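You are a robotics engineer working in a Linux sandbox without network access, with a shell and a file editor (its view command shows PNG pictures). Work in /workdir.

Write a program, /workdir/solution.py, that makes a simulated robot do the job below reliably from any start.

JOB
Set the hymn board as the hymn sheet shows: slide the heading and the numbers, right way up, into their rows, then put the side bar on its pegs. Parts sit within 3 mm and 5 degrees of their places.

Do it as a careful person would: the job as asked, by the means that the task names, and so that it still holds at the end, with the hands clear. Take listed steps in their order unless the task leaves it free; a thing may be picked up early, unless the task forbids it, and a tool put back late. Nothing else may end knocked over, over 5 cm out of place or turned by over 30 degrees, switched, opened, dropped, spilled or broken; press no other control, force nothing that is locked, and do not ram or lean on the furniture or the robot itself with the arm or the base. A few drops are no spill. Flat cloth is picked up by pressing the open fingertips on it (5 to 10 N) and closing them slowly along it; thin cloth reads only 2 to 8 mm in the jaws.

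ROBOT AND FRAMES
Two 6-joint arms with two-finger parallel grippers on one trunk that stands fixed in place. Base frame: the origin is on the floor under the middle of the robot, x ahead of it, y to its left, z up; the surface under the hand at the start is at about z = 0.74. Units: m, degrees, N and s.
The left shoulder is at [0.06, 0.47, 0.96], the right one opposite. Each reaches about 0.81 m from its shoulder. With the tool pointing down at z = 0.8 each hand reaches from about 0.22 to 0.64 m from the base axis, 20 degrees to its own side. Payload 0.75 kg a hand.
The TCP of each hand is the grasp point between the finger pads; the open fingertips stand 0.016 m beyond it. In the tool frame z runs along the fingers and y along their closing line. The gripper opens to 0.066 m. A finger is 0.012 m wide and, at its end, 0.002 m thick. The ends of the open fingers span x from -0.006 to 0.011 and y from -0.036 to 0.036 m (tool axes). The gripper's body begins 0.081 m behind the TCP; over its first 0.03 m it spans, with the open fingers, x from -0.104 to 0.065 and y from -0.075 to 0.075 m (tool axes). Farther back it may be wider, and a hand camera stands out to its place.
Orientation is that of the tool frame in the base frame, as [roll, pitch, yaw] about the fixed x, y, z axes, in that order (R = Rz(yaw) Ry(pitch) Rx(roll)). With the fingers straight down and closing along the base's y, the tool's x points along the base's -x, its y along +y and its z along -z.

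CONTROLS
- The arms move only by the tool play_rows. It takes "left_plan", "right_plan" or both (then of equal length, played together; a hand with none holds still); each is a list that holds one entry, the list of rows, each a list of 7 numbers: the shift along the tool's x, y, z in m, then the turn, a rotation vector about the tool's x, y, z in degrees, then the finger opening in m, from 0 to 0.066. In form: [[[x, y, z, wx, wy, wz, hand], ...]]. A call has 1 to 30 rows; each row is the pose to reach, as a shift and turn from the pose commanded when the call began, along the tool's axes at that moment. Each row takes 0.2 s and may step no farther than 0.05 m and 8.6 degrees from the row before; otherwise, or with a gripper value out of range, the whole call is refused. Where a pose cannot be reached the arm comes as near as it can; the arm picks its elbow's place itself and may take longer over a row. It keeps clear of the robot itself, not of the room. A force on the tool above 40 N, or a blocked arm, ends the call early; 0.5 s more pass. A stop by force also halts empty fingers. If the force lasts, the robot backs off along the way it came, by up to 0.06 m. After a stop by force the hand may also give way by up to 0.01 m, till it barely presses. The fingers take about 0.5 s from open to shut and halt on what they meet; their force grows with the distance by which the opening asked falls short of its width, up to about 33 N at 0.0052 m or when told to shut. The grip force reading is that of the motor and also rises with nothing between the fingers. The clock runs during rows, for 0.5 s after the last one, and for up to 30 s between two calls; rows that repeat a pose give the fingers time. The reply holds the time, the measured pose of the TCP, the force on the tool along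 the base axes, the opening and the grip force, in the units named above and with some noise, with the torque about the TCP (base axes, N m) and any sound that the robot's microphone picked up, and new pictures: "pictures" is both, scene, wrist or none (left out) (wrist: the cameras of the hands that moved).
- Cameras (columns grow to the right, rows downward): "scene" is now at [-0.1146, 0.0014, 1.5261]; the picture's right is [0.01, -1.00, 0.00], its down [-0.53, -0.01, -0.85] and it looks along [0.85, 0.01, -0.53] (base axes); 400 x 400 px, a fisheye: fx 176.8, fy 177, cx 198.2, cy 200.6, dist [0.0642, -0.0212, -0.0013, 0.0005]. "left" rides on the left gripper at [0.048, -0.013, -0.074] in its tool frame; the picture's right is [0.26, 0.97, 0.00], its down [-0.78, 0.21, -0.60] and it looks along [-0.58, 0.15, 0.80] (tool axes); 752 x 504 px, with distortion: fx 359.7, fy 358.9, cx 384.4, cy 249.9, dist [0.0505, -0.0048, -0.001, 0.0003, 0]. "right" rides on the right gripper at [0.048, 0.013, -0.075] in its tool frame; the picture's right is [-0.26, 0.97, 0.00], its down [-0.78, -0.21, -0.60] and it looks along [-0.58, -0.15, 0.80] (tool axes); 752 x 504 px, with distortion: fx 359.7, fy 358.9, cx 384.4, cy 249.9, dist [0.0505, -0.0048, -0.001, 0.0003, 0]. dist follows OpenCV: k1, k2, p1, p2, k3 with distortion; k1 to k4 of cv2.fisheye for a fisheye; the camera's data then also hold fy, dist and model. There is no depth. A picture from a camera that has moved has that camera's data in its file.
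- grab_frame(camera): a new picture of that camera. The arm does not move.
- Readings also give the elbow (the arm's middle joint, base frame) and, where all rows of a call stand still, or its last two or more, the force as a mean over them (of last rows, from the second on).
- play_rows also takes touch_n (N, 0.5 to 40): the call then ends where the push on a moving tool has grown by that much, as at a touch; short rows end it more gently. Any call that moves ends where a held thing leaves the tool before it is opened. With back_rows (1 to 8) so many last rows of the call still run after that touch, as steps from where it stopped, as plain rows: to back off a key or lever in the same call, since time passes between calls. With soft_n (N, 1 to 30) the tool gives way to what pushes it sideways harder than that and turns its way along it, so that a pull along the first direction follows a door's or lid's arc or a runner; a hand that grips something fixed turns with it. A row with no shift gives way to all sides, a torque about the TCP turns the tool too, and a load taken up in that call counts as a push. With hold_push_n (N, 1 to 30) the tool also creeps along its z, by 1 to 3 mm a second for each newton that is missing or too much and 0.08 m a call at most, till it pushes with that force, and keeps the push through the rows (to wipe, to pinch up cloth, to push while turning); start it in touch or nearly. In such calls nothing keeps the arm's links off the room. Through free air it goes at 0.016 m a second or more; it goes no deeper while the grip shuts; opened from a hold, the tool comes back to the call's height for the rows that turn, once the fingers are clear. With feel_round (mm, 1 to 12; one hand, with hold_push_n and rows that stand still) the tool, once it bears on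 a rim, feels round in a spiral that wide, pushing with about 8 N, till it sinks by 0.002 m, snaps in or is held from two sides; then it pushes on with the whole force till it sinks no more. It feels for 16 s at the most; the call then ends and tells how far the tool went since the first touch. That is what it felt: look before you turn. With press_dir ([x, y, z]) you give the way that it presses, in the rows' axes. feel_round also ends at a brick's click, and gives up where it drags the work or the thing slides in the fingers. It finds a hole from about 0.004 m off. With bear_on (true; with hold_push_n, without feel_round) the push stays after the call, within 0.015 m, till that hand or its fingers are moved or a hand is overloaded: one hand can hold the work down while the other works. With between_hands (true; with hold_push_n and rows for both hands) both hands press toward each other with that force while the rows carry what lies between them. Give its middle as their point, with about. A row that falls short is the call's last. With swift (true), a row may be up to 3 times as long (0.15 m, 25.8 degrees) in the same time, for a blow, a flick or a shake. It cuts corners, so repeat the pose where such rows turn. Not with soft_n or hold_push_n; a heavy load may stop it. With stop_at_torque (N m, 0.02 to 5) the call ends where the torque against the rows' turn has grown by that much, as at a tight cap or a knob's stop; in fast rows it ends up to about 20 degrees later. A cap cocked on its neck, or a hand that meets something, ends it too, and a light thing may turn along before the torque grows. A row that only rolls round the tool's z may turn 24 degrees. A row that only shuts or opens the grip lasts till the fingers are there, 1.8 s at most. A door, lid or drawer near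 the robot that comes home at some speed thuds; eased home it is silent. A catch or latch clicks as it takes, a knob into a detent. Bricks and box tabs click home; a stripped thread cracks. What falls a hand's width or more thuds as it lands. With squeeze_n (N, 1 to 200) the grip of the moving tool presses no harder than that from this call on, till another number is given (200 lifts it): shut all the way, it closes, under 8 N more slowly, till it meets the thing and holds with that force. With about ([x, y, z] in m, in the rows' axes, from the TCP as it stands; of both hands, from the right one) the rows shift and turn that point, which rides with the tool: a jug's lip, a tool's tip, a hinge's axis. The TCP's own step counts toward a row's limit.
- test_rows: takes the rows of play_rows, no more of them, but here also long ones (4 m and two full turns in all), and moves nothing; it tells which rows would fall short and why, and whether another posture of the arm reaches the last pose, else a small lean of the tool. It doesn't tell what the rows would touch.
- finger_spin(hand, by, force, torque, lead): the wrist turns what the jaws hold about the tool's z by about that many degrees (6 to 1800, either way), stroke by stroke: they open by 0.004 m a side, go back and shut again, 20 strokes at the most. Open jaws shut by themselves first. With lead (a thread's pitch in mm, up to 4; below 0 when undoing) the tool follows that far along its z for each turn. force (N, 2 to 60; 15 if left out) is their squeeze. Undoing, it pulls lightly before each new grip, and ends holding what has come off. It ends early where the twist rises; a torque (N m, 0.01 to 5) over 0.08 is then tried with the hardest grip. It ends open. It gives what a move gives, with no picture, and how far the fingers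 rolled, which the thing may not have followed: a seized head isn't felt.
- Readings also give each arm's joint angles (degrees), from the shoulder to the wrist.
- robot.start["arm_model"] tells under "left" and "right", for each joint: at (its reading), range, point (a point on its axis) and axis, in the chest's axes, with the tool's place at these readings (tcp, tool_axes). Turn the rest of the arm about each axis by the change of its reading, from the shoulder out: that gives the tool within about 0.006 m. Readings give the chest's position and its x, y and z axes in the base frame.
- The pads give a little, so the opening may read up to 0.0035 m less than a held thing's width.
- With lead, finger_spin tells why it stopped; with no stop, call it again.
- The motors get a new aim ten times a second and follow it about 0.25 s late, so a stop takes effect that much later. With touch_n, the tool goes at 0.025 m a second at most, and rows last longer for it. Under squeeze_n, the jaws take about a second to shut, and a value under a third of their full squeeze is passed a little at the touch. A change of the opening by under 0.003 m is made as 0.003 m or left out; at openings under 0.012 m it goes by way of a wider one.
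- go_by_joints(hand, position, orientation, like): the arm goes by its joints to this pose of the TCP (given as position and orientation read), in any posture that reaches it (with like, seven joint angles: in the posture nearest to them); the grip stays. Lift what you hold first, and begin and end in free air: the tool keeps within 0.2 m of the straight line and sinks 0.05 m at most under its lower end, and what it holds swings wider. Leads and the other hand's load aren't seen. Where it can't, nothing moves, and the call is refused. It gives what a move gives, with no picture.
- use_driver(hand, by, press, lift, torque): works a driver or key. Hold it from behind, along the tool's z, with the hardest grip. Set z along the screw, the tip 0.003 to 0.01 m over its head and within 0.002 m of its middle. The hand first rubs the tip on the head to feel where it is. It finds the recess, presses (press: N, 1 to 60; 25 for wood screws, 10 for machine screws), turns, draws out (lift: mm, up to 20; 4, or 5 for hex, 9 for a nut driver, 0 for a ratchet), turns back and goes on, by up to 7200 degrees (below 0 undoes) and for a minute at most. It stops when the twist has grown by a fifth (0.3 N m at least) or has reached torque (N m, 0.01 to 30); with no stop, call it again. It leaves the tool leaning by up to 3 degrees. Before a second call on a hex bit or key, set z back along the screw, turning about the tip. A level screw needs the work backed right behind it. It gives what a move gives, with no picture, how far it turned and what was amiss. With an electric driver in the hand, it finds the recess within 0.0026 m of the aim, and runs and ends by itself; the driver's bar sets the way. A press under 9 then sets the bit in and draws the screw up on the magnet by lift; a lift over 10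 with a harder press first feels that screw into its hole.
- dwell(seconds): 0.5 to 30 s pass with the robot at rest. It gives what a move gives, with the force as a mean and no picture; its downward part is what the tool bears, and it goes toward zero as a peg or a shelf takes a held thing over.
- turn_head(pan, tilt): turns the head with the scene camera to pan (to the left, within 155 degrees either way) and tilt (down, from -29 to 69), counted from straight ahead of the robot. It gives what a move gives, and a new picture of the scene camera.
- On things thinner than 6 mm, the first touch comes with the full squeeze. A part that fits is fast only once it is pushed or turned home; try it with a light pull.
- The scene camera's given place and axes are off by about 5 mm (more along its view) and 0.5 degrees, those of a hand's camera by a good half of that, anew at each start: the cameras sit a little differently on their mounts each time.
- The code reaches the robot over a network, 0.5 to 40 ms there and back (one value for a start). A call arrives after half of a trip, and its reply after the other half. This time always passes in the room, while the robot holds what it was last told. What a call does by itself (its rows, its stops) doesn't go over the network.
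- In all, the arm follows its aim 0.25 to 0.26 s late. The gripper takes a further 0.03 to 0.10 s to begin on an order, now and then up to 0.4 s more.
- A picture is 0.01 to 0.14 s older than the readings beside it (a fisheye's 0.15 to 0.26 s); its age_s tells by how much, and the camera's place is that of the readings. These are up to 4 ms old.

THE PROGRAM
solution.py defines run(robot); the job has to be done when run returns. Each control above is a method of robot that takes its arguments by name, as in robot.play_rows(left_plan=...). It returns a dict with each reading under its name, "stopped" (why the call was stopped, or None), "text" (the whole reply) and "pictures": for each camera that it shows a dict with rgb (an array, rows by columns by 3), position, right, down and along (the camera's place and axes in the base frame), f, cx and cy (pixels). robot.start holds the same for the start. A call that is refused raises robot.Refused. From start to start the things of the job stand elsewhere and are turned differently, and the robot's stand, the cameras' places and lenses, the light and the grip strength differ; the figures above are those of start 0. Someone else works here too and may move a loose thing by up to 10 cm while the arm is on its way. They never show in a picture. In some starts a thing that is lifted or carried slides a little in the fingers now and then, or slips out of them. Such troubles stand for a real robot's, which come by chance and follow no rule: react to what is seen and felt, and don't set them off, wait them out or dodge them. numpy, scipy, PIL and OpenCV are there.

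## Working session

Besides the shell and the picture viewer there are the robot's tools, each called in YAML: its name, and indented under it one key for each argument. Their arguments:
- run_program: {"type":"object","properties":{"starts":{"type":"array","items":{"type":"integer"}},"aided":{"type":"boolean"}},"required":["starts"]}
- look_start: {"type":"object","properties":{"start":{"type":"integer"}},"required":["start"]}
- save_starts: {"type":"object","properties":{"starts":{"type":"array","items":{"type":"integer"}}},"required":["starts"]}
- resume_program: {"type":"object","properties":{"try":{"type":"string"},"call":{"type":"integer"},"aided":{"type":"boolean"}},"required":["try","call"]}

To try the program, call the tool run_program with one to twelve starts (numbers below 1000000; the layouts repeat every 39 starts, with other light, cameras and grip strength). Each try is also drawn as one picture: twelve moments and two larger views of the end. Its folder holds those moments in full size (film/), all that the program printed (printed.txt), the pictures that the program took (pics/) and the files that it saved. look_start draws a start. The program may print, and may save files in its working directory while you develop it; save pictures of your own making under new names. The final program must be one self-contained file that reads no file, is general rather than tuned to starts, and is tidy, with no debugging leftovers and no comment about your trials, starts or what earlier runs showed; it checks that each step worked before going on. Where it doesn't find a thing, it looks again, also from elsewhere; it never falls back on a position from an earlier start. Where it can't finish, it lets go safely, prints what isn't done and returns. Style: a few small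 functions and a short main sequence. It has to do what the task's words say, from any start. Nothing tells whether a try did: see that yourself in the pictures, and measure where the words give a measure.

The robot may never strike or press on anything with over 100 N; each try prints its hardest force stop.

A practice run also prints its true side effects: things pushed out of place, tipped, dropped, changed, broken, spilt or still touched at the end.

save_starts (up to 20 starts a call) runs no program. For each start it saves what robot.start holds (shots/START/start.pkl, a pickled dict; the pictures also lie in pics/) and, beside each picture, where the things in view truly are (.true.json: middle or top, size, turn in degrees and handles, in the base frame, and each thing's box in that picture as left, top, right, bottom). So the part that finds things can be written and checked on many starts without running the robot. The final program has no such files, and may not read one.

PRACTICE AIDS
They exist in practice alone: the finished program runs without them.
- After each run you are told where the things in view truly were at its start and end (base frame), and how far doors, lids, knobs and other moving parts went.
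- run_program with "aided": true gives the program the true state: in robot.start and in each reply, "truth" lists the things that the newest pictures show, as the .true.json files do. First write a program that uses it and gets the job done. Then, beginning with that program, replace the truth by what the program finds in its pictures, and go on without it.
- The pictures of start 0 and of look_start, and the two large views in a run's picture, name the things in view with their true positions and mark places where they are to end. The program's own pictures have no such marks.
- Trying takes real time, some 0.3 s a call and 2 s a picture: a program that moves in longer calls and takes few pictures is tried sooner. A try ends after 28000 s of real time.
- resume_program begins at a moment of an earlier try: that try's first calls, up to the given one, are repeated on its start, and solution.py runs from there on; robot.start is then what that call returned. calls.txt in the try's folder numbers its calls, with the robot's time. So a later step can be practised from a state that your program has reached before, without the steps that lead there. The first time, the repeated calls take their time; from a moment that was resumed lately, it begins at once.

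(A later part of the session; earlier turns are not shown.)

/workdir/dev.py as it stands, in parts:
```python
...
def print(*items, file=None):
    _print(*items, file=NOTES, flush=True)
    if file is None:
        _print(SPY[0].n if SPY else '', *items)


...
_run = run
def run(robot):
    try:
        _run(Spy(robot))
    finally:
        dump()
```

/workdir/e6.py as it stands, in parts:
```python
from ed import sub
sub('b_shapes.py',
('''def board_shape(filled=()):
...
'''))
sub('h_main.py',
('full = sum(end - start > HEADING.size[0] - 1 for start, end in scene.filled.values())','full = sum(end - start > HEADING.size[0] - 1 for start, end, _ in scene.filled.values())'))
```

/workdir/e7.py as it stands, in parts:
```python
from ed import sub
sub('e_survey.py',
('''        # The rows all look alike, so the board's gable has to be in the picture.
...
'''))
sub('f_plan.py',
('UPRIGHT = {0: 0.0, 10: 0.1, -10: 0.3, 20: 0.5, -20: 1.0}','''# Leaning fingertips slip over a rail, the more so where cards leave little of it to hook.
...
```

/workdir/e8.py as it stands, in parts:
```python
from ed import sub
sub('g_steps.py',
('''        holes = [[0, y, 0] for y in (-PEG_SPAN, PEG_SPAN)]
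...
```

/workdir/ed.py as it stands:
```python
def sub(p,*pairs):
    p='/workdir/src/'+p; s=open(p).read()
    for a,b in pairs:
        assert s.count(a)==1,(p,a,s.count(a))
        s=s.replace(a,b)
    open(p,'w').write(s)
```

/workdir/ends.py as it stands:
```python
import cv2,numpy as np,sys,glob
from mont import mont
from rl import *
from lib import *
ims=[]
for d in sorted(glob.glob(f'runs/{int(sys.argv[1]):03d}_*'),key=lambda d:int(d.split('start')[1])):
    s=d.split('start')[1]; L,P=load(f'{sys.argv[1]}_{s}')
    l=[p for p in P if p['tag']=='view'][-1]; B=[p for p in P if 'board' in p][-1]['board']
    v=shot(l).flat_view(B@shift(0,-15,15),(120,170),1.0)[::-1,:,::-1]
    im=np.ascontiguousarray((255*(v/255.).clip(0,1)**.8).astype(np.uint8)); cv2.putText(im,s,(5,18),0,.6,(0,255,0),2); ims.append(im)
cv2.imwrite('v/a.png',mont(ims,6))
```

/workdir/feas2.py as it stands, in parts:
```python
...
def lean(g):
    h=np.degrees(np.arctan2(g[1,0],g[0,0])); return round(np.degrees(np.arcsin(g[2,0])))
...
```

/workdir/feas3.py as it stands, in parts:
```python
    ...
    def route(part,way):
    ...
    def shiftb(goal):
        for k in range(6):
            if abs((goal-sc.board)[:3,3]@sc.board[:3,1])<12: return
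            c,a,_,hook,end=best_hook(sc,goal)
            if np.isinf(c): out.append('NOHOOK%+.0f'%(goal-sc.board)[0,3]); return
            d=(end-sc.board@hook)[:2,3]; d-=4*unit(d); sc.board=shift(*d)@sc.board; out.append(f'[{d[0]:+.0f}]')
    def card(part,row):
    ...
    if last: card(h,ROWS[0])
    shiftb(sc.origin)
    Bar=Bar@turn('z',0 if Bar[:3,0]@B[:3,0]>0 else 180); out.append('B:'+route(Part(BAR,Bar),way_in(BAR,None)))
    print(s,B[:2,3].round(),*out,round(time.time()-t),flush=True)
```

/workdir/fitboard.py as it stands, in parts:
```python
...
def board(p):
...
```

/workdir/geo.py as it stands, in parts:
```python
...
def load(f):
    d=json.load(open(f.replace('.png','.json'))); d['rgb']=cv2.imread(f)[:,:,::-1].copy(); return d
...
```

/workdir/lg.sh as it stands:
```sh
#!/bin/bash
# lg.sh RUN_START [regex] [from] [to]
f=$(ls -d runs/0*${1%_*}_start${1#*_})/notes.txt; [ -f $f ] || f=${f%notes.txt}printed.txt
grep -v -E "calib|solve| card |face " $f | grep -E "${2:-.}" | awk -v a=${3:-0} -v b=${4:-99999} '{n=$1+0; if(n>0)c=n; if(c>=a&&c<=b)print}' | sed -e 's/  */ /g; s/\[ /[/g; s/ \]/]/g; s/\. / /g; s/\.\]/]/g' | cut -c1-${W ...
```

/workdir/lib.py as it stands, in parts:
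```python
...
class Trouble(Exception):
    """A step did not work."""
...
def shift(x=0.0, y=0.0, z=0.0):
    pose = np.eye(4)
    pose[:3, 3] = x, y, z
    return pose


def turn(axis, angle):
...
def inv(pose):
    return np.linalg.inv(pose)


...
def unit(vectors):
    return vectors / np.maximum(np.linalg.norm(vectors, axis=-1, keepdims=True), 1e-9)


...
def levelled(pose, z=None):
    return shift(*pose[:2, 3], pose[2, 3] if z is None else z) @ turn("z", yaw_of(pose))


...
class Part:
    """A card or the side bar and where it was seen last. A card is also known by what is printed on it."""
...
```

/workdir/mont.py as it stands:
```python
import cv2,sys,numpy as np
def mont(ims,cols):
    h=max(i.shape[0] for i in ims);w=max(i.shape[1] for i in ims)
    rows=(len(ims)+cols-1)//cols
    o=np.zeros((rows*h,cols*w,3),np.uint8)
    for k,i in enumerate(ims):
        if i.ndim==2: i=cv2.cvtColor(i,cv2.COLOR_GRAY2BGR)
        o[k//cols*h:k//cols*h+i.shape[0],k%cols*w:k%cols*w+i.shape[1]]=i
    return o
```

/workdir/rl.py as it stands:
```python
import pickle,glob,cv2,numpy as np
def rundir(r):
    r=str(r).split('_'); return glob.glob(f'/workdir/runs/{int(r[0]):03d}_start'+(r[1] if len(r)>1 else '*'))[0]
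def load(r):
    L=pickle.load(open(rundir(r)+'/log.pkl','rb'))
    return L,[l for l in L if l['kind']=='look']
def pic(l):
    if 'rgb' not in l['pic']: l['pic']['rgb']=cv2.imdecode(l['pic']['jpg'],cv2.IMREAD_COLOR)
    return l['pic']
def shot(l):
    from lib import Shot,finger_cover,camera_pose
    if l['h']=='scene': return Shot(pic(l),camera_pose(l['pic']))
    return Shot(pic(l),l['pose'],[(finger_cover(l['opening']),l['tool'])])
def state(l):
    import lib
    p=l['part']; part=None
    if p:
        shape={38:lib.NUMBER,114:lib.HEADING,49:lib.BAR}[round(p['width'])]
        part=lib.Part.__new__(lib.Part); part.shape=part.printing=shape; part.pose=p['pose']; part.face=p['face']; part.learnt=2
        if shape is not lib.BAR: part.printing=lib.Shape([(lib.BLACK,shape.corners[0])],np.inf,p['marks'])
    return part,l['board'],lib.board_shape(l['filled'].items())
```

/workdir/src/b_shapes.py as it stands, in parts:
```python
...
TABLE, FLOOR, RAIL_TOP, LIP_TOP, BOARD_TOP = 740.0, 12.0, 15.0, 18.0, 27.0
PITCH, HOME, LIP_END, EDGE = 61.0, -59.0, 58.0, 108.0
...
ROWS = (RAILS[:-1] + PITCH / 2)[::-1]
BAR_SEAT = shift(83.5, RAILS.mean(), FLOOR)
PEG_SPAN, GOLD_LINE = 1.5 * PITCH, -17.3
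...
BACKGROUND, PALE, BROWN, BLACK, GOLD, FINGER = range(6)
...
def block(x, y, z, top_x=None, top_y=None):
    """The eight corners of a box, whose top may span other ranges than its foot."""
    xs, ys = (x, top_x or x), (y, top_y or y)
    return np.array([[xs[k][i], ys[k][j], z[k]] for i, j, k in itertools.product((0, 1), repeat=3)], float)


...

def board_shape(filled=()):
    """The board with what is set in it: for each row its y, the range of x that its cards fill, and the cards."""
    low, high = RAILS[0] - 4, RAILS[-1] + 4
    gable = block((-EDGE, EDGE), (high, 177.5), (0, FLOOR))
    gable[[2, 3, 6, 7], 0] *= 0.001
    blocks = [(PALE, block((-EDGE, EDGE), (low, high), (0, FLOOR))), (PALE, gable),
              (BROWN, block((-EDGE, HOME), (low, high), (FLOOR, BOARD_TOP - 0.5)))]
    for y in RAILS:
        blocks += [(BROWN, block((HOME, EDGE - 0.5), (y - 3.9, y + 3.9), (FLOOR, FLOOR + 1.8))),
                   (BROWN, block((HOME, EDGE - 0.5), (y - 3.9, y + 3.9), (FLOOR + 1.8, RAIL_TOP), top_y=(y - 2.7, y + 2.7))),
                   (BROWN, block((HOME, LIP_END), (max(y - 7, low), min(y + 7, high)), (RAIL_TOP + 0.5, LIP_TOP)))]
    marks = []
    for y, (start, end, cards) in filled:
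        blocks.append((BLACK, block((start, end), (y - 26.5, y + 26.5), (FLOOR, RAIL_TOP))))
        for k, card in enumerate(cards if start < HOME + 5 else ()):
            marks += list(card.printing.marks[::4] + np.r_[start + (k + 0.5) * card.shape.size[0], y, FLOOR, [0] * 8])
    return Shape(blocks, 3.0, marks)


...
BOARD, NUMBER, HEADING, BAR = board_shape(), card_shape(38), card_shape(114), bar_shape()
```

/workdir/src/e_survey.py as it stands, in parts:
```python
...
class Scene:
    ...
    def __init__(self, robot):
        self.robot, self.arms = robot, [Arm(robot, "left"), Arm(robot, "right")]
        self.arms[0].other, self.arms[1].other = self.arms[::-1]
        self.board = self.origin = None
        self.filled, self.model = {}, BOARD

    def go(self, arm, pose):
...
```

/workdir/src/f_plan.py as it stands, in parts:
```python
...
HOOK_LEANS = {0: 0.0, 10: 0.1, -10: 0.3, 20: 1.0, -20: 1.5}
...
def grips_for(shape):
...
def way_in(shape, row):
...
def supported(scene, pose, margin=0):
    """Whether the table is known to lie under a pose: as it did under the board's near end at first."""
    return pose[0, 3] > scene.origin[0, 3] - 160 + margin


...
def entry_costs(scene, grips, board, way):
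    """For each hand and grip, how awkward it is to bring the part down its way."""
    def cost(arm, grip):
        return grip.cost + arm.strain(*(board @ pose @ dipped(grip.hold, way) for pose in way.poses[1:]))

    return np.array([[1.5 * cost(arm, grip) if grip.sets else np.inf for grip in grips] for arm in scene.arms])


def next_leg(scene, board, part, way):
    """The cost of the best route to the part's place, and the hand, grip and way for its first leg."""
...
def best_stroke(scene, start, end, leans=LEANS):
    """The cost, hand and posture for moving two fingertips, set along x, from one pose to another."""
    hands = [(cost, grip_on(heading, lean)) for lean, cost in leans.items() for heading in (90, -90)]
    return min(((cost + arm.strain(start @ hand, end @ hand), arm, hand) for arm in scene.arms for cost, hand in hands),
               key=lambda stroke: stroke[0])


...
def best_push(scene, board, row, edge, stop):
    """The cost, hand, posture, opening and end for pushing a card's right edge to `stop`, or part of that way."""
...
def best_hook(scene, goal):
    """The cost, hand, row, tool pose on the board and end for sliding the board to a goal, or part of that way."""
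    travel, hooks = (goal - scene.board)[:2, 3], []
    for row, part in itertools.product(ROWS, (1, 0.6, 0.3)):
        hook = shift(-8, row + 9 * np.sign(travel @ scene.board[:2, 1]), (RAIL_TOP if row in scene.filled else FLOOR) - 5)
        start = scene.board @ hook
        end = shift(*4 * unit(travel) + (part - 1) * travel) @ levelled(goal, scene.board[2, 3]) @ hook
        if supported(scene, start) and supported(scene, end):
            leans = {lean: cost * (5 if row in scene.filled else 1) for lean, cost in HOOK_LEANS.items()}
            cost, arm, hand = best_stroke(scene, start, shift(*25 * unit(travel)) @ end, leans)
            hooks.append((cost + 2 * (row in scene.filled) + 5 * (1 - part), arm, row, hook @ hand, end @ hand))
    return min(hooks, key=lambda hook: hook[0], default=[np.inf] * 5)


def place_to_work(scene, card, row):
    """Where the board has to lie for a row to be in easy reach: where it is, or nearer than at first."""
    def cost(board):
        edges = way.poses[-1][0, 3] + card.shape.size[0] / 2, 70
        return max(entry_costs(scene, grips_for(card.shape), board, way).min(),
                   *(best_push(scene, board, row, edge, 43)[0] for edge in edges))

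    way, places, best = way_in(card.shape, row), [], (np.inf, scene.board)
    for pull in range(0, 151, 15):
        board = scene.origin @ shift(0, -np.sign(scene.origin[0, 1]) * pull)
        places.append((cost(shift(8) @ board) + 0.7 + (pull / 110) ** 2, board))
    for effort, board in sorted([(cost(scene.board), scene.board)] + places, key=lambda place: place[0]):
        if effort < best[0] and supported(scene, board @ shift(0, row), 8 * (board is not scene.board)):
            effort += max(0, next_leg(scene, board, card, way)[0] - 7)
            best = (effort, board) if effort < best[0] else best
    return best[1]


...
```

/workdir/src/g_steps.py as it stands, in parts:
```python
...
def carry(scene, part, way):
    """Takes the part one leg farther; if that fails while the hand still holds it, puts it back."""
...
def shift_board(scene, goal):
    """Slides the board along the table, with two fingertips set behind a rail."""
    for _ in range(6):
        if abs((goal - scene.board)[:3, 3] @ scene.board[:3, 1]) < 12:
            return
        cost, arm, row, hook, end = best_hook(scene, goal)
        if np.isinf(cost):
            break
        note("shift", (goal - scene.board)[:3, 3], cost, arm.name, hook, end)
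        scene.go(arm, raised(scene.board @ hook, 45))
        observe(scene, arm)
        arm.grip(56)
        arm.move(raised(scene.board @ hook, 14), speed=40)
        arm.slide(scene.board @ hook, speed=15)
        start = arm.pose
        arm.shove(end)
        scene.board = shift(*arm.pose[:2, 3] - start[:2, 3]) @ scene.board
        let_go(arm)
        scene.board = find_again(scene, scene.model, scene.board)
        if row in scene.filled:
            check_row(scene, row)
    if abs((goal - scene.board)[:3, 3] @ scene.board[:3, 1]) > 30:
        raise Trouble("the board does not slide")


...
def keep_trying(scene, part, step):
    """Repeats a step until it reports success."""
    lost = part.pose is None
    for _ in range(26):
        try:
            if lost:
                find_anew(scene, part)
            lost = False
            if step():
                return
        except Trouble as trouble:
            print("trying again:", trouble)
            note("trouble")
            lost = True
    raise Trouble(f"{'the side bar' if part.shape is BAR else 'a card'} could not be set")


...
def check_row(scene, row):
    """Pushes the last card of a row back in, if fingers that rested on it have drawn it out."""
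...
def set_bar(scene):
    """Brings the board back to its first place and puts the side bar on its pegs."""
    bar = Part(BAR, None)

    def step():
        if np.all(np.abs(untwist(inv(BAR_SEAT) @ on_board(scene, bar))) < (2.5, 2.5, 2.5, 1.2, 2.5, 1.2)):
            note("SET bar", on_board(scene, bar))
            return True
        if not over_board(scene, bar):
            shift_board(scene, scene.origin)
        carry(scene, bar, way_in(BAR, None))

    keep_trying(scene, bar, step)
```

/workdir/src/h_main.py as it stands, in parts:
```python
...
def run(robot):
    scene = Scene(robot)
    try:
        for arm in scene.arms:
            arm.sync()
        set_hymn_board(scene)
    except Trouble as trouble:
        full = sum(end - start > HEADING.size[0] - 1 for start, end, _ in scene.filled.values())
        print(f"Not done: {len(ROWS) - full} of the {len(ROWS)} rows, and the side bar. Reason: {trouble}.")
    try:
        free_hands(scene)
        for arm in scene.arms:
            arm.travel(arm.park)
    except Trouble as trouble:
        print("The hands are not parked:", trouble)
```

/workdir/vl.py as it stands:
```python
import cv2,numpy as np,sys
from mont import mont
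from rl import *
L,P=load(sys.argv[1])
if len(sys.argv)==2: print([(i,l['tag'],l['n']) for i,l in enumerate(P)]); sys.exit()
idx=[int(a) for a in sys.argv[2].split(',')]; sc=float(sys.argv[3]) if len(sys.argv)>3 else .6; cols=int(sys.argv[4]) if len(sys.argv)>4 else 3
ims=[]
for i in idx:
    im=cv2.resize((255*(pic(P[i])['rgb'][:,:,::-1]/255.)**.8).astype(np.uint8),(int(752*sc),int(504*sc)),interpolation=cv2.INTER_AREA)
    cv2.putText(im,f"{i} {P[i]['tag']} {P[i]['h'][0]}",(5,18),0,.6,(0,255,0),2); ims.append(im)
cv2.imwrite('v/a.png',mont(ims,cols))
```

```bash
cd /workdir && W=220 ./lg.sh 37_116 "shift|find|SET|trying|lag" 0 940 | cut -c1-220 | tail -90; grep -E "solve|board \[" runs/037_start116/notes.txt | sed -n '6p;12,13p'
```

```text
82/24 SET 39.80 46.39
trying again: the right arm was stopped: stopped in row 4 (right hand): the held thing left the tool; the commanded pose is now the measured one
97/26 find [550.9 -9.4 740 0 0 -91.7] 0.79 626 [550.5 -9.9 740.2 0 -0 -91.6]
129/34 SET 39.80 46.44
186/46 SET 39.80 56.20
244/58 SET -21.20 47.32
trying again: the right arm was stopped: stopped in row 9 (right hand): the held thing left the tool; the commanded pose is now the measured one
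292/66 find [550.1 -10.1 740 0 0 -91.6] 0.79 730 [550.8 -9.7 740.2 0.1 -0.3 -91.5]
322/75 SET -21.20 47.76
352/82 SET -21.20 56.25
411/94 SET -82.20 47.93
439/101 SET -82.20 47.41
497/113 SET -82.20 56.23
557/125 SET -143.20 47.01
616/137 SET -143.20 46.79
663/149 SET -143.20 56.09
663/149 shift [-120.41 2.87 0.61] 6.99 left [-8 -96.2 26.3 180 -10 90] [415 2.5 765.7 180 -10 -1.7]
670/150 lag [-16.32 -7.13 -5.92] [12.2 -10.7 -3.3]
671/150 lag [-2.48 -2.55 -6.5] [8.7 -5.4 -1.5]
676/151 find [512.6 -4.5 740 0 0 -91.5] 0.84 1308 [524.3 -5.4 739.9 -0.1 0 -89.9]
678/152 SET -82.20 56.31
678/152 shift [-92.7 0.08 0.44] 6.42 left [-8 -96.2 26.3 180 -10 90] [395.6 4.4 765.8 180 -10 -1.7]
685/153 lag [-16.88 -5.91 -6.64] [13 -13.8 -2.2]
686/153 lag [-3.24 -3.14 -6.52] [12.8 -10.1 -2.3]
690/154 find [494.6 0.2 740 0 0 -89.9] 0.85 1344 [505 -6.1 739.7 0.1 -0.5 -89.8]
693/155 SET -82.20 56.39
693/155 shift [-73.19 -0.7 1.48] 4.56 left [-8 -35.2 26.3 180 -10 90] [391.7 2.6 764.8 180 -10 -1.7]
700/156 lag [-22.74 -10.51 -8.01] [14 -11.4 -1.8]
701/156 lag [-7.65 -6.03 -6.22] [10.3 -2 6.7]
702/156 lag [-7.41 -5.32 -6.15] [2.1 12.2 5.7]
706/157 find [434.1 1 740 0 0 -89.8] 0.85 1451 [444.5 -6.7 739.2 -0.1 -0.6 -88.8]
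709/158 SET -21.20 56.29
709/158 shift [-13.66 -0.4 0.35] 2.61 left [-8 -33.4 26.2 180 0 90] [393.5 2.4 765.8 180 0 -1.7]
716/159 lag [-9.21 -2.48 -5.02] [12.3 -15 -2.6]
717/159 lag [-8.42 -3.89 -4.73] [13.7 -13.1 -2.6]
718/159 lag [-1.36 -3.68 -4.98] [11.8 -10.2 -4.1]
723/160 find [427.9 -0.2 740 0 0 -88.7] 0.84 1405 [436.7 -6.9 739.5 -0.3 0.1 -89.2]
725/161 SET -21.20 56.50
trying again: the right arm was stopped: stopped in row 4 (right hand): the held thing left the tool; the commanded pose is now the measured one
740/163 find [436.8 -7.1 740 0 0 -89.3] 0.84 1444 [436.8 -7 739.5 -0.2 0 -89.2]
792/173 SET 100.80 56.01
800/175 find [566.7 393 740 0 0 75] 0.95 348 [575.6 392.5 739.7 -0.2 0.4 75]
803/176 find [438.3 -6.2 740 0 0 -88.6] 0.81 1588 [437.8 -5.7 739.8 -0.2 0.1 -88.6]
803/176 shift [112.78 -4.31 0.19] 11.11 left [-8 -18.9 25.8 180 -20 90] [457 1.4 765.7 180 -20 -1.7]
810/177 lag [15.52 14.74 -8.22] [-9.9 6.1 9.8]
811/177 lag [3.95 7.13 -8.04] [-1.7 -6.8 10]
812/177 lag [-10.63 -8.67 -4.62] [-2.2 0.4 6.9]
816/178 find [485.8 3.7 740 0 0 -88.8] 0.84 1637 [439.4 -6.6 739.6 -0 -0.5 -88.9]
819/179 SET -21.20 57.15
819/179 shift [111.93 -4.01 0.25] 11.12 left [-8 -18.9 25.8 180 -20 90] [457.6 1.2 765.6 180 -20 -1.7]
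826/180 lag [17.04 15.84 -8.37] [-10.8 8.1 8.4]
827/180 lag [5.96 8.04 -7.9] [-7.9 1.2 11.9]
828/180 lag [-11.46 -9.97 -4.31] [-4 -0.9 9.9]
832/181 find [487.3 4.9 740 0 0 -88.8] 0.80 1585 [440.6 -7.2 739.5 -0.1 -0.6 -89]
844/184 SET -21.20 56.20
844/184 shift [109.66 -2.82 -0.29] 11.14 left [-8 -18.9 25.8 180 -20 90] [459.2 0.4 766.1 180 -20 -1.7]
851/185 lag [14.07 14.37 -7.62] [-9.6 8.4 9.2]
852/185 lag [-18.65 -14.23 -7.4] [7.1 -9 -1.2]
853/185 lag [-5.55 -6.03 -4.16] [-6.9 11.2 4.9]
858/186 find [483 -0.3 740 0 0 -88.9] 0.84 1593 [441.3 -7.7 739.7 -0.2 0.2 -88.9]
860/187 SET -21.20 56.65
860/187 shift [109.1 -2.47 0.62] 11.15 left [-8 -18.9 25.8 180 -20 90] [459.6 0.2 765.2 180 -20 -1.7]
867/188 lag [13.47 14.73 -8.72] [-8.6 7.5 9.8]
868/188 lag [-17.84 -15.07 -7.6] [4.7 -4.9 -2]
869/188 lag [-6.54 -6.07 -5.05] [-3.7 9.9 4.4]
874/189 find [483.9 -0.4 740 0 0 -89] 0.82 1556 [442.3 -7.9 739.8 -0.1 0.2 -88.9]
876/190 SET -21.20 57.29
876/190 shift [108.46 -1.98 0.29] 11.17 left [-8 -18.9 25.8 180 -20 90] [460 -0.1 765.5 180 -20 -1.7]
883/191 lag [14.32 14.9 -8.62] [-10.4 8.2 9]
884/191 lag [1.56 6.09 -7.93] [0.8 -9 9.6]
885/191 lag [-11.76 -14.81 -4.7] [7.9 -13.6 -2]
889/192 find [489.9 7.6 740 0 0 -89] 0.80 1593 [443.8 -8.4 739.4 0.2 -0.5 -89.2]
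901/195 SET -21.20 56.40
901/195 shift [107 -1.46 0.17] 11.25 left [-8 -18.9 25.8 180 -20 90] [461 -0.5 765.7 180 -20 -1.7]
908/196 lag [14.84 15.27 -8.25] [-9.9 9.3 8.5]
909/196 lag [-17.58 -14.02 -7.34] [6.5 -9.5 -2.7]
910/196 lag [-4.99 -5.43 -4.63] [-1.4 5.6 4.4]
915/197 find [483.6 -2.2 740 0 0 -89.1] 0.80 1528 [444.4 -9.2 739.6 -0.2 0.1 -89]
917/198 SET -21.20 56.90
trying again: the board does not slide
920/199 find [575.6 392.5 740 0 0 -105] 0.94 357 [575.2 392.8 739.7 0.3 -0.2 -105]
923/200 find [444.6 -8.7 740 0 0 -88.9] 0.75 1471 [444.3 -9 739.6 -0.2 0.1 -89.1]
923/200 shift [106.29 -0.98 0.36] 11.30 left [-8 -18.9 25.8 180 -20 90] [461.5 -0.8 765.5 180 -20 -1.7]
930/201 lag [18.27 16.75 -8.36] [-14.8 12.1 12.1]
931/201 lag [-0.67 4.73 -7.75] [1.3 -6 1.1]
936/202 find [479.3 -12.7 740 0 0 -89.2] 0.79 1540 [445.7 -9.7 739.6 -0.2 0 -89.1]
938/203 SET -21.20 56.88
938/203 shift [104.73 -0.04 0.54] 11.40 left [-8 -18.9 25.8 180 -20 90] [462.6 -1.4 765.3 180 -20 -1.7]
21/6 solve [ 0. 0.1 -0.09 1.12 -1.41 5.16 -0.27 -0.14 0.01 0.07 0.02 0.09 -0.39 0.13 0.13 0.14] 3.44
41/13 solve [ 0. -0.03 -0.07 2.54 1.71 -0.46 -0.07 -0.43 -0.2 0.05 0.01 0.03 0.41 1. 0.01 -0.24] 2.76
41/13 board [550.5 -10. 740. 0. 0. -91.7] [13.2 -9.5 0. 0. 0. -0.6]
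```

```bash
cd /workdir && cat truthlib.py; sed -n 1,30p feas.py; python3 - <<'E'
import json,glob
f=sorted(glob.glob('shots/2/pics/*scene*.true.json'))[0]
d=json.load(open(f))
for t in (d if isinstance(d,list) else d.get('things',d)): print(str(t)[:230])
E
ls runs/037_start116 runs/037_start116/film; ls runs/*.png | tail -3
```

```text
import json,glob,numpy as np
def things(s):
    out={}
    for f in glob.glob(f'/workdir/shots/{s}/pics/*.true.json'):
        for t in json.load(open(f))['things']: out[(t['name'],tuple(t['centre']))]=t
    return list(out.values())
from lib import *
from truthlib import things
import pickle,sys,time
exec(open('dev.py').read().split('def grip_on')[1].join(['def grip_on','']).split('def see_board')[0])
class R: pass
r=R(); r.start=pickle.load(open('shots/0/start.pkl','rb'))
arms=[Arm(r,'left'),Arm(r,'right')]
def P(t): return shift(t['centre'][0]*1000,t['centre'][1]*1000,t['foot_top_z'][0]*1000)@turn('z',t['yaw'])
LE=[-40,-32,-24,-16,-8,0,8,16,24,31]
W=[grip_on(h,l) for h in(90,-90) for l in LE]
H=[grip_on(h,l) for h in(0,180) for l in LE]
HH=[grip_on(h,l,30) for h in(0,180) for l in LE]
BG=[grip_on(h,l,0,y,6) for h in(90,-90) for l in LE for y in (0,)]
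def ok(pose,G): return np.array([[a.reaches(pose@g) and a.reaches(raised(pose@g,25)) for g in G] for a in arms])
def legs(start,goal,G,Gf,relays):
    s=ok(start,G); g=ok(goal,G); g[:,len(Gf):]=False
    if not s.any(): return 'P'
    if not g.any(): return 'G'
    if (s&g).any(): return '1'
    A=[x for x in relays if (x&s).any()]
    if any((x&g).any() for x in A): return '2'
    s2=np.any(A,0) if A else s
    if any((x&g).any() and (x&s2).any() for x in relays): return '3'
    return 'X'
def layout(s):
    T=things(s); B=P([t for t in T if t['name']=='hymn board'][0])
    C=[P(t) for t in T if t['name']=='number card']
    Lc=[c for c in C if c[1,3]>B[1,3]]; Rc=[c for c in C if c[1,3]<B[1,3]]
    def order(cs):
        ax=np.linalg.svd(np.array([c[:2,3] for c in cs])-np.mean([c[:2,3] for c in cs],0))[2]
{'name': 'hymn board', 'centre': [0.524, -0.062, 0.754], 'size': [0.216, 0.355, 0.027], 'yaw': -86.0, 'tilt': 0, 'foot_top_z': [0.74, 0.767], 'box': [139, 229, 194, 286]}
{'name': 'side bar', 'centre': [0.564, 0.336, 0.747], 'size': [0.049, 0.313, 0.015], 'yaw': -105.0, 'tilt': 0, 'foot_top_z': [0.74, 0.755], 'box': [77, 239, 109, 289]}
{'name': 'number card', 'centre': [0.478, 0.132, 0.754], 'size': [0.038, 0.052, 0.003], 'yaw': -92.0, 'tilt': 0, 'foot_top_z': [0.753, 0.756], 'box': [125, 261, 134, 270]}
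{'name': 'number card', 'centre': [0.565, 0.193, 0.754], 'size': [0.038, 0.052, 0.003], 'yaw': -95.0, 'tilt': 0, 'foot_top_z': [0.753, 0.756], 'box': [114, 250, 122, 260]}
{'name': 'number card', 'centre': [0.559, 0.125, 0.754], 'size': [0.038, 0.052, 0.003], 'yaw': -96.0, 'tilt': 0, 'foot_top_z': [0.753, 0.756], 'box': [125, 249, 133, 258]}
{'name': 'number card', 'centre': [0.401, 0.206, 0.754], 'size': [0.038, 0.052, 0.003], 'yaw': -97.0, 'tilt': 0, 'foot_top_z': [0.753, 0.756], 'box': [111, 275, 122, 286]}
{'name': 'number card', 'centre': [0.646, 0.187, 0.754], 'size': [0.038, 0.052, 0.003], 'yaw': -93.0, 'tilt': 0, 'foot_top_z': [0.753, 0.756], 'box': [115, 240, 122, 249]}
{'name': 'number card', 'centre': [0.392, -0.343, 0.754], 'size': [0.038, 0.052, 0.003], 'yaw': -90.0, 'tilt': 0, 'foot_top_z': [0.753, 0.756], 'box': [215, 250, 226, 260]}
{'name': 'number card', 'centre': [0.396, 0.138, 0.754], 'size': [0.038, 0.052, 0.003], 'yaw': -94.0, 'tilt': 0, 'foot_top_z': [0.753, 0.756], 'box': [125, 273, 134, 285]}
{'name': 'number card', 'centre': [0.474, -0.339, 0.754], 'size': [0.038, 0.052, 0.003], 'yaw': -87.0, 'tilt': 0, 'foot_top_z': [0.753, 0.756], 'box': [209, 240, 218, 248]}
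{'name': 'number card', 'centre': [0.483, 0.2, 0.754], 'size': [0.038, 0.052, 0.003], 'yaw': -95.0, 'tilt': 0, 'foot_top_z': [0.753, 0.756], 'box': [113, 263, 121, 272]}
{'name': 'number card', 'centre': [0.641, 0.119, 0.754], 'size': [0.038, 0.052, 0.003], 'yaw': -96.0, 'tilt': 0, 'foot_top_z': [0.753, 0.756], 'box': [126, 239, 133, 247]}
{'name': 'number card', 'centre': [0.389, -0.275, 0.754], 'size': [0.038, 0.052, 0.003], 'yaw': -87.0, 'tilt': 0, 'foot_top_z': [0.753, 0.756], 'box': [203, 255, 214, 264]}
{'name': 'number card', 'centre': [0.471, -0.271, 0.754], 'size': [0.038, 0.052, 0.003], 'yaw': -86.0, 'tilt': 0, 'foot_top_z': [0.753, 0.756], 'box': [197, 244, 208, 253]}
{'name': 'heading card', 'centre': [0.579, -0.3, 0.754], 'size': [0.114, 0.052, 0.003], 'yaw': -86.0, 'tilt': 0, 'foot_top_z': [0.753, 0.756], 'box': [190, 229, 210, 239]}
{'name': 'card rest', 'centre': [0.521, 0.163, 0.746], 'size': [0.132, 0.324, 0.013], 'yaw': -95.0, 'tilt': 0, 'foot_top_z': [0.74, 0.753], 'box': [106, 237, 139, 293]}
runs/037_start116:
calls.txt
film
film.png
log.pkl
notes.txt
pics
printed.txt
solution.py

runs/037_start116/film:
00_0s.png
01_106s.png
02_229s.png
03_552s.png
04_936s.png
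05_1288s.png
06_1792s.png
07_2328s.png
08_2868s.png
09_3532s.png
10_4128s.png
11_4992s.pngls: cannot access 'runs/*.png': No such file or directory
```

```bash
cd /workdir && python3 ends.py 37 && cp v/a.png v/ends37.png; python3 vl.py 37_116 176,178 0.9 2
```

```text
(no output)
```

View /workdir/v/ends37.png

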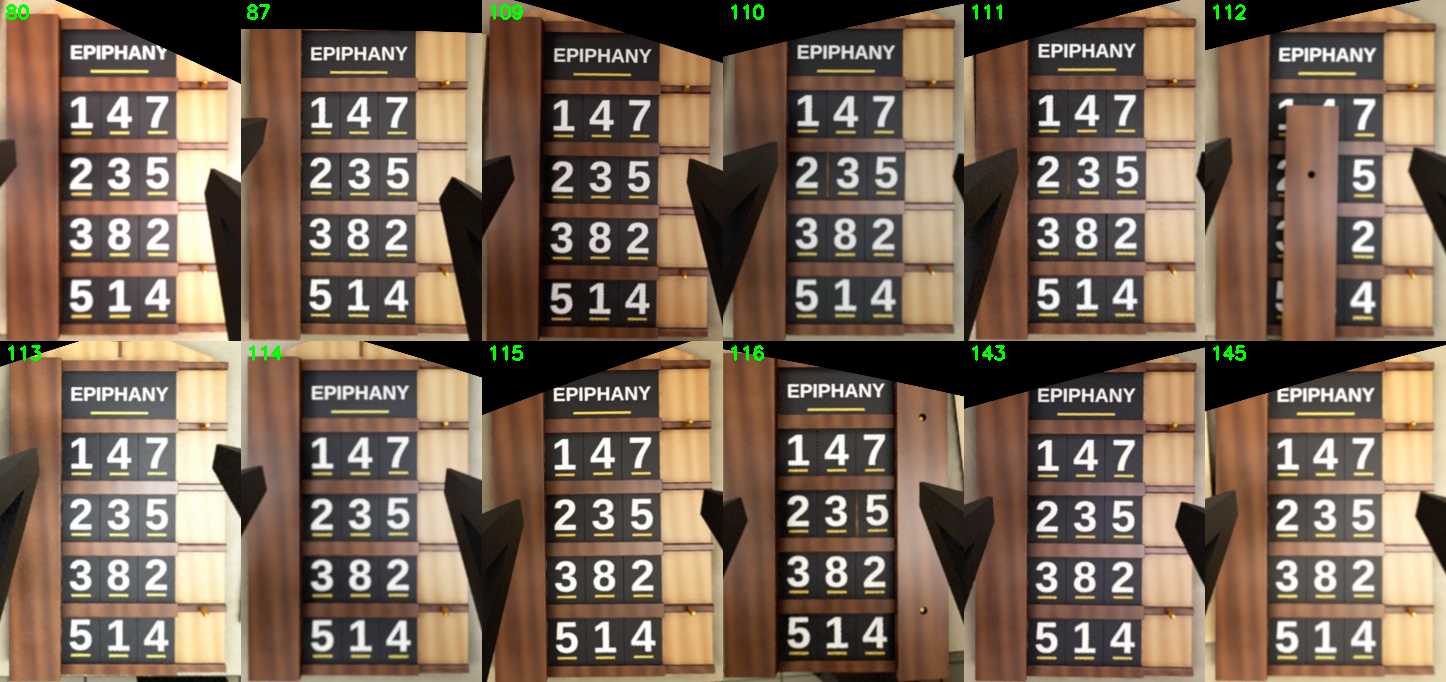

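View /workdir/v/a.png

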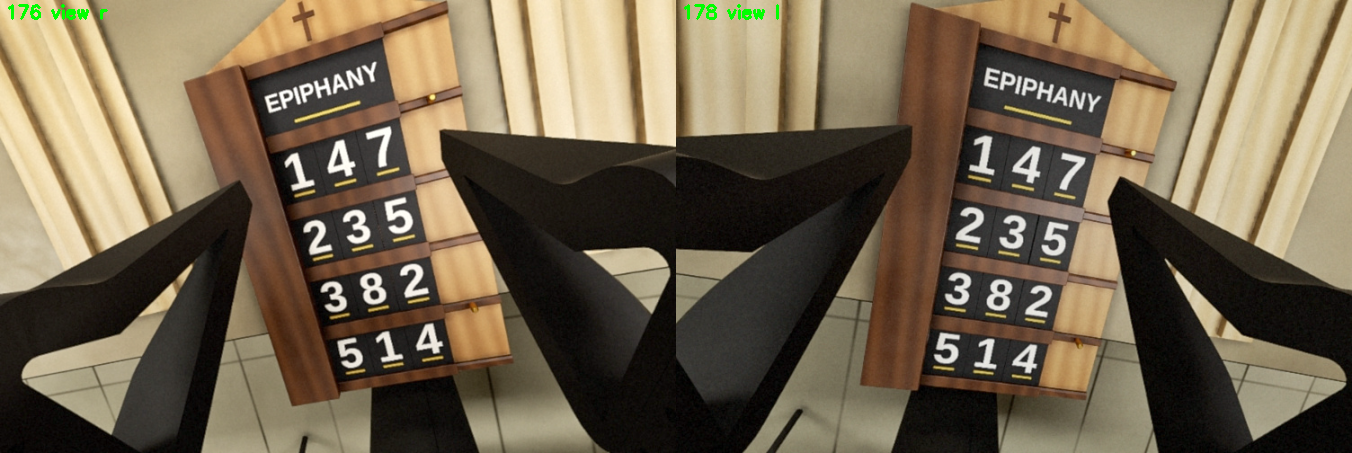

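View /workdir/runs/037_start116/film.png

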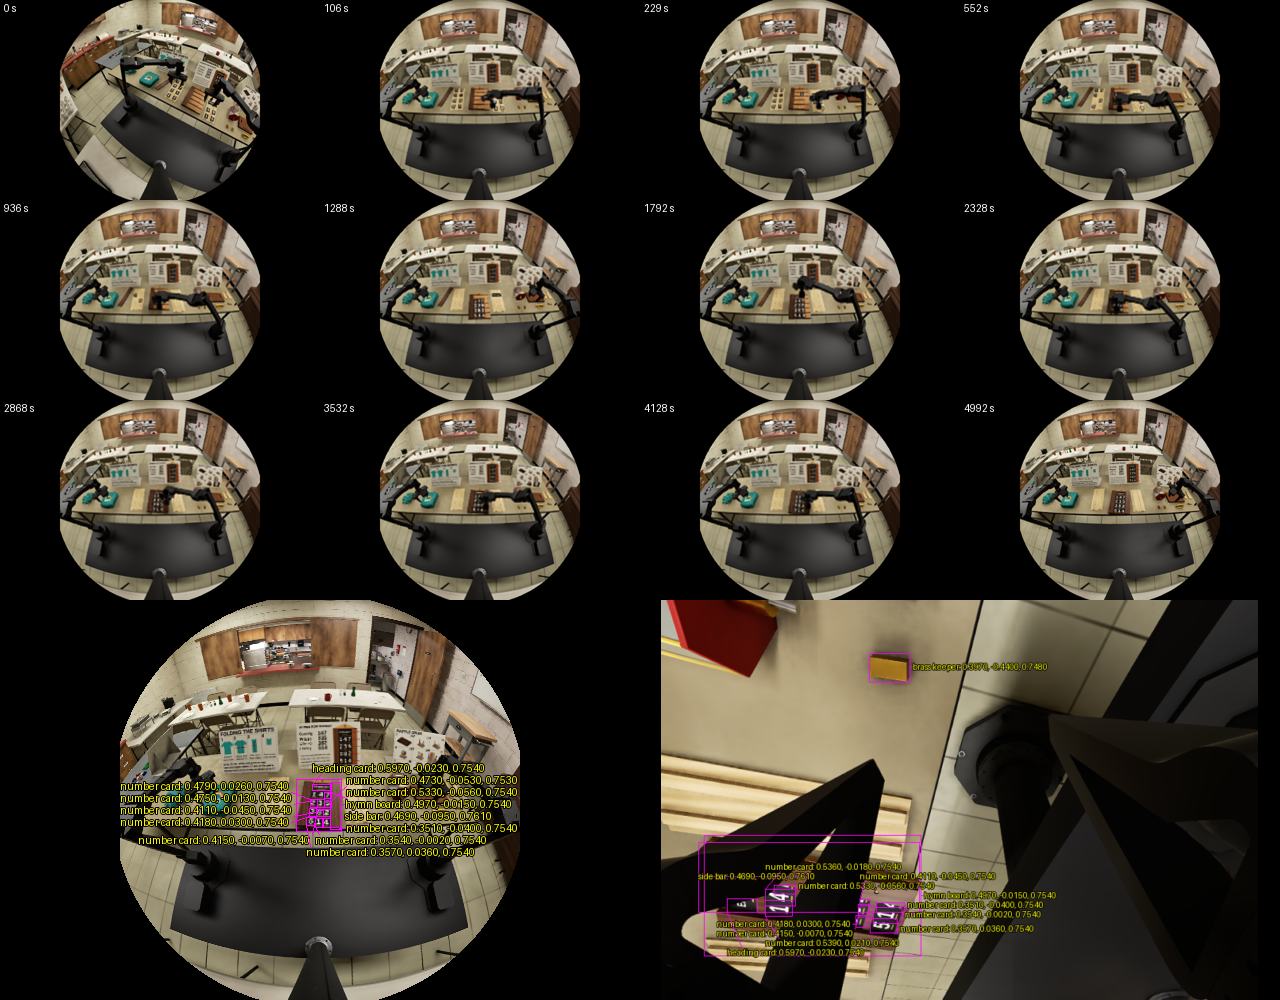

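```bash
cd /workdir && cp -r src src_v6 && cat ed.py && cat > e9.py <<'E'
from ed import sub
sub('b_shapes.py',
('''def board_shape(filled=()):
    """The board with what is set in it: for each row its y, the range of x that its cards fill, and the cards."""
''','''def board_shape(filled=(), closed=False):
    """The board with what is set in it: for each row its y, the range of x that its cards fill, and the cards."""
'''),
('''    blocks = [(PALE, block((-EDGE, EDGE), (low, high), (0, FLOOR))), (PALE, gable),
              (BROWN, block((-EDGE, HOME), (low, high), (FLOOR, BOARD_TOP - 0.5)))]
''','''    bar = block((-EDGE, HOME), (low, high), (FLOOR, BOARD_TOP - 0.5))
    blocks = [(PALE, block((-EDGE, EDGE), (low, high), (0, FLOOR))), (PALE, gable), (BROWN, bar)]
    blocks += [(BROWN, bar * [-1, 1, 1])] * closed
'''))
sub('e_survey.py',
('''        self.filled, self.model = {}, BOARD
''','''        self.filled, self.closed, self.model = {}, False, BOARD
'''))
sub('f_plan.py',
('''    travel, hooks = (goal - scene.board)[:2, 3], []
    for row, part in itertools.product(ROWS, (1, 0.6, 0.3)):
        hook = shift(-8, row + 9 * np.sign(travel @ scene.board[:2, 1]), (RAIL_TOP if row in scene.filled else FLOOR) - 5)
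        start = scene.board @ hook
        end = shift(*4 * unit(travel) + (part - 1) * travel) @ levelled(goal, scene.board[2, 3]) @ hook
        if supported(scene, start) and supported(scene, end):
            leans = {lean: cost * (5 if row in scene.filled else 1) for lean, cost in HOOK_LEANS.items()}
            cost, arm, hand = best_stroke(scene, start, shift(*25 * unit(travel)) @ end, leans)
            hooks.append((cost + 2 * (row in scene.filled) + 5 * (1 - part), arm, row, hook @ hand, end @ hand))
''','''    travel, hooks = (goal - scene.board)[:2, 3], []
    way = np.sign(travel @ scene.board[:2, 1])
    for row, part in itertools.product([*ROWS, BELOW_ROWS] if way > 0 else ROWS, (1, 0.6, 0.3)):
        filled = row in scene.filled
        hook = shift(-8, row + 9 * way, (RAIL_TOP if filled else FLOOR) - 5)
        start = scene.board @ hook
        end = shift(*4 * unit(travel) + (part - 1) * travel) @ levelled(goal, scene.board[2, 3]) @ hook
        if row == BELOW_ROWS or (supported(scene, start, -40) and supported(scene, end, -40)):
            leans = {lean: cost * (5 if filled else 1) for lean, cost in HOOK_LEANS.items()}
            cost, arm, hand = best_stroke(scene, start, shift(*25 * unit(travel)) @ end, leans)
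            hooks.append((cost + 4 * filled + 5 * (1 - part), arm, row, hook @ hand, end @ hand))
'''),
('''def place_to_work(scene, card, row):
    """Where the board has to lie for a row to be in easy reach: where it is, or nearer than at first."""
    def cost(board):
        edges = way.poses[-1][0, 3] + card.shape.size[0] / 2, 70
        return max(entry_costs(scene, grips_for(card.shape), board, way).min(),
                   *(best_push(scene, board, row, edge, 43)[0] for edge in edges))

    way, places, best = way_in(card.shape, row), [], (np.inf, scene.board)
''','''def place_to_work(scene, part, row):
    """Where the board has to lie for a part's place to be in easy reach: where it is, or nearer than at first."""
    def cost(board):
        edges = () if part.shape is BAR else (way.poses[-1][0, 3] + part.shape.size[0] / 2, 70)
        return max([entry_costs(scene, grips_for(part.shape), board, way).min()]
                   + [best_push(scene, board, row, edge, 43)[0] for edge in edges])

    way, places, best = way_in(part.shape, row), [], (np.inf, scene.board)
'''),
('''next_leg(scene, board, card, way)[0] - 7)''','''next_leg(scene, board, part, way)[0] - 7)'''))
sub('b_shapes.py',
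('''BAR_SEAT = shift(''','''BELOW_ROWS = ROWS[-1] - PITCH + 3
BAR_SEAT = shift('''))
sub('g_steps.py',
('''    """Slides the board along the table, with two fingertips set behind a rail."""
    for _ in range(6):
        if abs((goal - scene.board)[:3, 3] @ scene.board[:3, 1]) < 12:
            return
        cost, arm, row, hook, end = best_hook(scene, goal)
        if np.isinf(cost):
            break
''','''    """Slides the board along the table, with two fingertips set behind a rail or behind its end."""
    for _ in range(6):
        if abs((inv(scene.board) @ goal)[1, 3]) < 12:
            break
        cost, arm, row, hook, end = best_hook(scene, goal)
        if np.isinf(cost):
            break
'''),
('''        if row in scene.filled:
            check_row(scene, row)
    if abs((goal - scene.board)[:3, 3] @ scene.board[:3, 1]) > 30:
        raise Trouble("the board does not slide")
''','''        for touched in ROWS[np.abs(ROWS - hook[1, 3]) < PITCH]:
            if row in scene.filled and touched in scene.filled and not scene.closed:
                check_row(scene, touched)
    if abs((inv(scene.board) @ goal)[1, 3]) > 30:
        raise Trouble("the board does not slide")
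    return True
'''),
('''    raise Trouble(f"{'the side bar' if part.shape is BAR else 'a card'} could not be set")
''','''    raise Trouble("a step failed again and again")
'''),
('''    """Brings the board back to its first place and puts the side bar on its pegs."""
    bar = Part(BAR, None)
''','''    """Puts the side bar on its pegs and brings the board back to its first place."""
    bar = Part(BAR, None)
'''),
('''            shift_board(scene, scene.origin)
        carry(scene, bar, way_in(BAR, None))

    keep_trying(scene, bar, step)
''','''            shift_board(scene, place_to_work(scene, bar, BAR_SEAT[1, 3]))
        carry(scene, bar, way_in(BAR, None))

    keep_trying(scene, bar, step)
    scene.closed, scene.model = True, board_shape(scene.filled.items(), closed=True)
    keep_trying(scene, bar, lambda: shift_board(scene, scene.origin))
'''))
sub('h_main.py',
('''def run(robot):''','''def left_undone(scene):
    full = [row for row, (start, end, _) in scene.filled.items() if end - start > HEADING.size[0] - 1]
    moved = scene.origin is not None and np.linalg.norm((scene.board - scene.origin)[:3, 3]) > 30
    return ([f"row {k + 1}" for k, row in enumerate(ROWS) if row not in full]
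            + ["the side bar"] * (not scene.closed) + ["sliding the board back"] * bool(moved))


def run(robot):'''),
('''        full = sum(end - start > HEADING.size[0] - 1 for start, end, _ in scene.filled.values())
        print(f"Not done: {len(ROWS) - full} of the {len(ROWS)} rows, and the side bar. Reason: {trouble}.")
''','''        print(f"Not done: {', '.join(left_undone(scene))}. Reason: {trouble}.")
'''))
E
python3 e9.py && ./build.sh dev.py && python3 - <<'E'
s=open('/workdir/feas3.py').read()
s=s.replace("c,a,_,hook,end=best_hook(sc,goal)","c,a,row,hook,end=best_hook(sc,goal)")
s=s.replace("out.append(f'[{d[0]:+.0f}]')","out.append(f'[{d[0]:+.0f}{a.name[0]}{lean(hook)}@{row:.0f}{\"F\"*(row in sc.filled)}]')")
s=s.replace("    shiftb(sc.origin)\n    Bar=Bar@turn('z',0 if Bar[:3,0]@B[:3,0]>0 else 180); out.append('B:'+route(Part(BAR,Bar),way_in(BAR,None)))\n",
"    Bar=Bar@turn('z',0 if Bar[:3,0]@B[:3,0]>0 else 180); shiftb(place_to_work(sc,Part(BAR,Bar),BAR_SEAT[1,3])); out.append('B:'+route(Part(BAR,Bar),way_in(BAR,None))); shiftb(sc.origin)\n")
open('/workdir/feas3.py','w').write(s)
E
(timeout 560 python3 feas3.py 8 $(seq 0 19) > fa.txt 2>&1 &) ; timeout 560 python3 feas3.py 8 $(seq 20 38) > fb.txt 2>&1; sleep 10; cat fa.txt fb.txt | sed -E 's/ (l-?[0-9]+)?(r-?[0-9]+)+ / /g; s/ (l-?[0-9]+)?(r-?[0-9]+)+ / /g; s/ (l-?[0-9]+)?(r-?[0-9]+)+ / /g; s/ (l-?[0-9]+)?(r-?[0-9]+)+ / /g'
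```

```text
def sub(p,*pairs):
    p='/workdir/src/'+p; s=open(p).read()
    for a,b in pairs:
        assert s.count(a)==1,(p,a,s.count(a))
        s=s.replace(a,b)
    open(p,'w').write(s)
0 [448.  61.] l26 l12 l20 l4 l4 l4 l4 l4 [-74l20@101] H541:r-4 B:l-4 [+74l0@-82F] 10
1 [431.  46.] [-90l0@-82] H490:r4 l20 l12 l12 [+90l0@-82] l4 l4 l4 l4 l4 B:l4r12 9
2 [524. -62.] [-105r10@-21] H579:r4 [+105r0@-201] [-45r0@-82F] B:l-20r4(6.8) [+45r0@-201] 17
3 [391.  27.] H450:r-4 l20 l20 l4 l4 l4 l4 l4 B:l-4r4 13
4 [434.  39.] l26 l26 l4 l4 l4 l4 [-90l20@101] H499:r4 B:l-4 [+90l0@-82F] 13
5 [529.  98.] l20 l12 l4 l20 l20 l20l20 l26l20 r20l26 l26 [-60l0@101] r26l26 r20l26 r26l20 draw1.8 [+60l10@101] H582:r-20l20(6.8) B:l-4 14
6 [436. 141.] l20 l20 l20 l4 l4 l20 l4 l12 l20 l20 [-60l10@101] H530:r-12l20 B:l4 [+60l0@-21F] 11
7 [457. 115.] [-90l0@-21] H485:r-4l20 l12 l12 l12 l4 l20 l20 [+90l0@-82] l4 l4 B:l-12 8
8 [449. -48.] [-75r0@-82] H517:r4 [+75r0@-82F] [-15r0@-82F] B:l-12r4(6.7) [+15r0@-201] 12
9 [583.  61.] [-135l20@-21] l31 l31 l20 l20 l31 [+90l0@-201] l26 l20 [+45l0@-201] l26 draw1.7 draw0.8 [-90l10@-82F] [-60l0@-21F] draw0.7 H534:r-20r-20(11.7) [+60l0@-201] B:l-12r20(6.5) [+90l0@-201] 12
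10 [469.  50.] [-105l0@-21] H543:r4 l20 l12 l20 l20 [+90l0@-82] l20 l12 l4 l4 B:l-4r12 [+15l0@-201] 8
11 [483. -60.] [-75r0@-82F] H601:r4 B:l-12r4 [+75r10@-201] 17
12 [456. -28.] H530:r-4 B:l-12r4 20
13 [550. -44.] [-120r20@-21] H634:r-4 [+120r0@-201] B:l20r12(6.9) 13
14 [500. 154.] l31 l20 l20 l-4 l4 l26 l-4 l4 l12 [-149l10@101] draw3.6 H570:r31l20(7.0) [+104l0@-21F] B:l-4 [+45l0@-201] 17
15 [451. -50.] [-75r0@-82] H470:r12 [+75r0@-82F] B:l12r4 23
16 [558. 122.] [-90l0@-82] l31 l20 l26 l12 l12 l26 [+60l0@-201] l26 l12 [+30l0@-143] l20 [-150l0@-21F] draw1.2 H575:r-20l20(8.7) [+90l10@-201] B:l-20 [+60l0@-201] 13
17 [432.  58.] H512:r20l20 l20 l20 l20 l20 l20 l12 l12 r20l20 l20 r20l26 r20l26 r20l26 B:l4 16
20 [535.  46.] [-149l10@-21] H617:r-12 [+105l10@-21] [+45l0@-201] l26 l26 l26 B:l12r20 14
21 [479.  58.] [-120l0@-21] H532:r-4 l20 l-4 l12 [+105l0@-82] l26 l12 l12 l12 l4 B:l4r20 [+15l0@-201] 8
22 [453. -24.] [-75r0@-82] H494:r4 [+75r0@-82F] B:l-12r4 11
23 [500.   7.] [-105l10@-21] H576:r4 l31 l31 [+105l10@-82] l31 l26 B:l-4r12 11
24 [372.  61.] [-75l0@40] H446:r4 l12 l12 l4 l4 l12 l20 [+75l0@-21F] l4 l20 B:l-4 8
25 [434.   7.] [-90l0@-82] H498:r4 [+90l0@-82] B:l4r4 13
26 [527.  18.] [-120l20@-21] H603:r-4 l26 l26 [+105l10@-201] l31 l26 l26 B:l-4r20 [+15l0@-201] 13
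27 [529. 108.] [-104l0@-82] l20 l12 l26 l20 [+75l0@-201] l12 l-4 [+30l0@-143] l12 l20 [-149l0@-21F] H618:r26l20 [+90l20@-201] B:l20 [+60l0@-201] 12
28 [526.  43.] [-120l10@-21] H579:r-12 l31 l20 l20 [+90l10@-201] l26 l20 [+30l0@-201] l26 l20 l20 B:l-4r20 9
29 [454. 120.] [-60l0@-21] H506:r-4l20 l12 l12 l12 l4 l20 l20 l20 l20 [+60l0@-143] B:l-4 12
30 [550. 117.] [-90l0@-82] l31 l20 l20 l12 l20 l20 [+60l0@-201] l12 l4 [+30l0@-143] l20 [-150l0@-21F] H641:r-20l20(8.9) [+90l10@-201] B:l-20 [+60l0@-201] 9
31 [494. -23.] [-90r0@-82] H582:r4 [+90r10@-201] B:l-4r4 15
32 [526.  95.] [-90l0@-82] l26 l20 l12 [+60l0@-201] l31 l-4 [+30l0@-143] l31 l20 l26 [-150l0@-21F] H604:r-12 [+75l0@-21F] B:l20 [+75l0@-201] 12
33 [501.  70.] [-75l0@-82] l26 l12 l20 l26 l20 l12 [+75l0@-201] l20 l20 [-120l0@-21F] H544:r-12 B:l-4 [+120l20@-201] 10
34 [477.  22.] [-105l-10@-21] H575:r4 l20 l26 l26 [+105l0@-82] l20 l20 B:l12r12 14
35 [417. 151.] H503:r26l20 l12 l20 l20 l4 l20 l20 l20 l20 l4 l20 B:l-4 10
36 [447. -12.] H527:r-4 B:l-4r4 23
37 [474.  63.] [-90l0@-82] H558:r-4 l20 l12 l20 [+60l0@-82] l20 l12 [+30l0@-143] l12 l12 l12 B:l12 13
38 [549.  -4.] [-60l10@-82] [+60l0@-201] [-72l10@-82F] [-48l10@-21F] H575:r-4 B:l-12r20 [+120l0@-201] 23
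```

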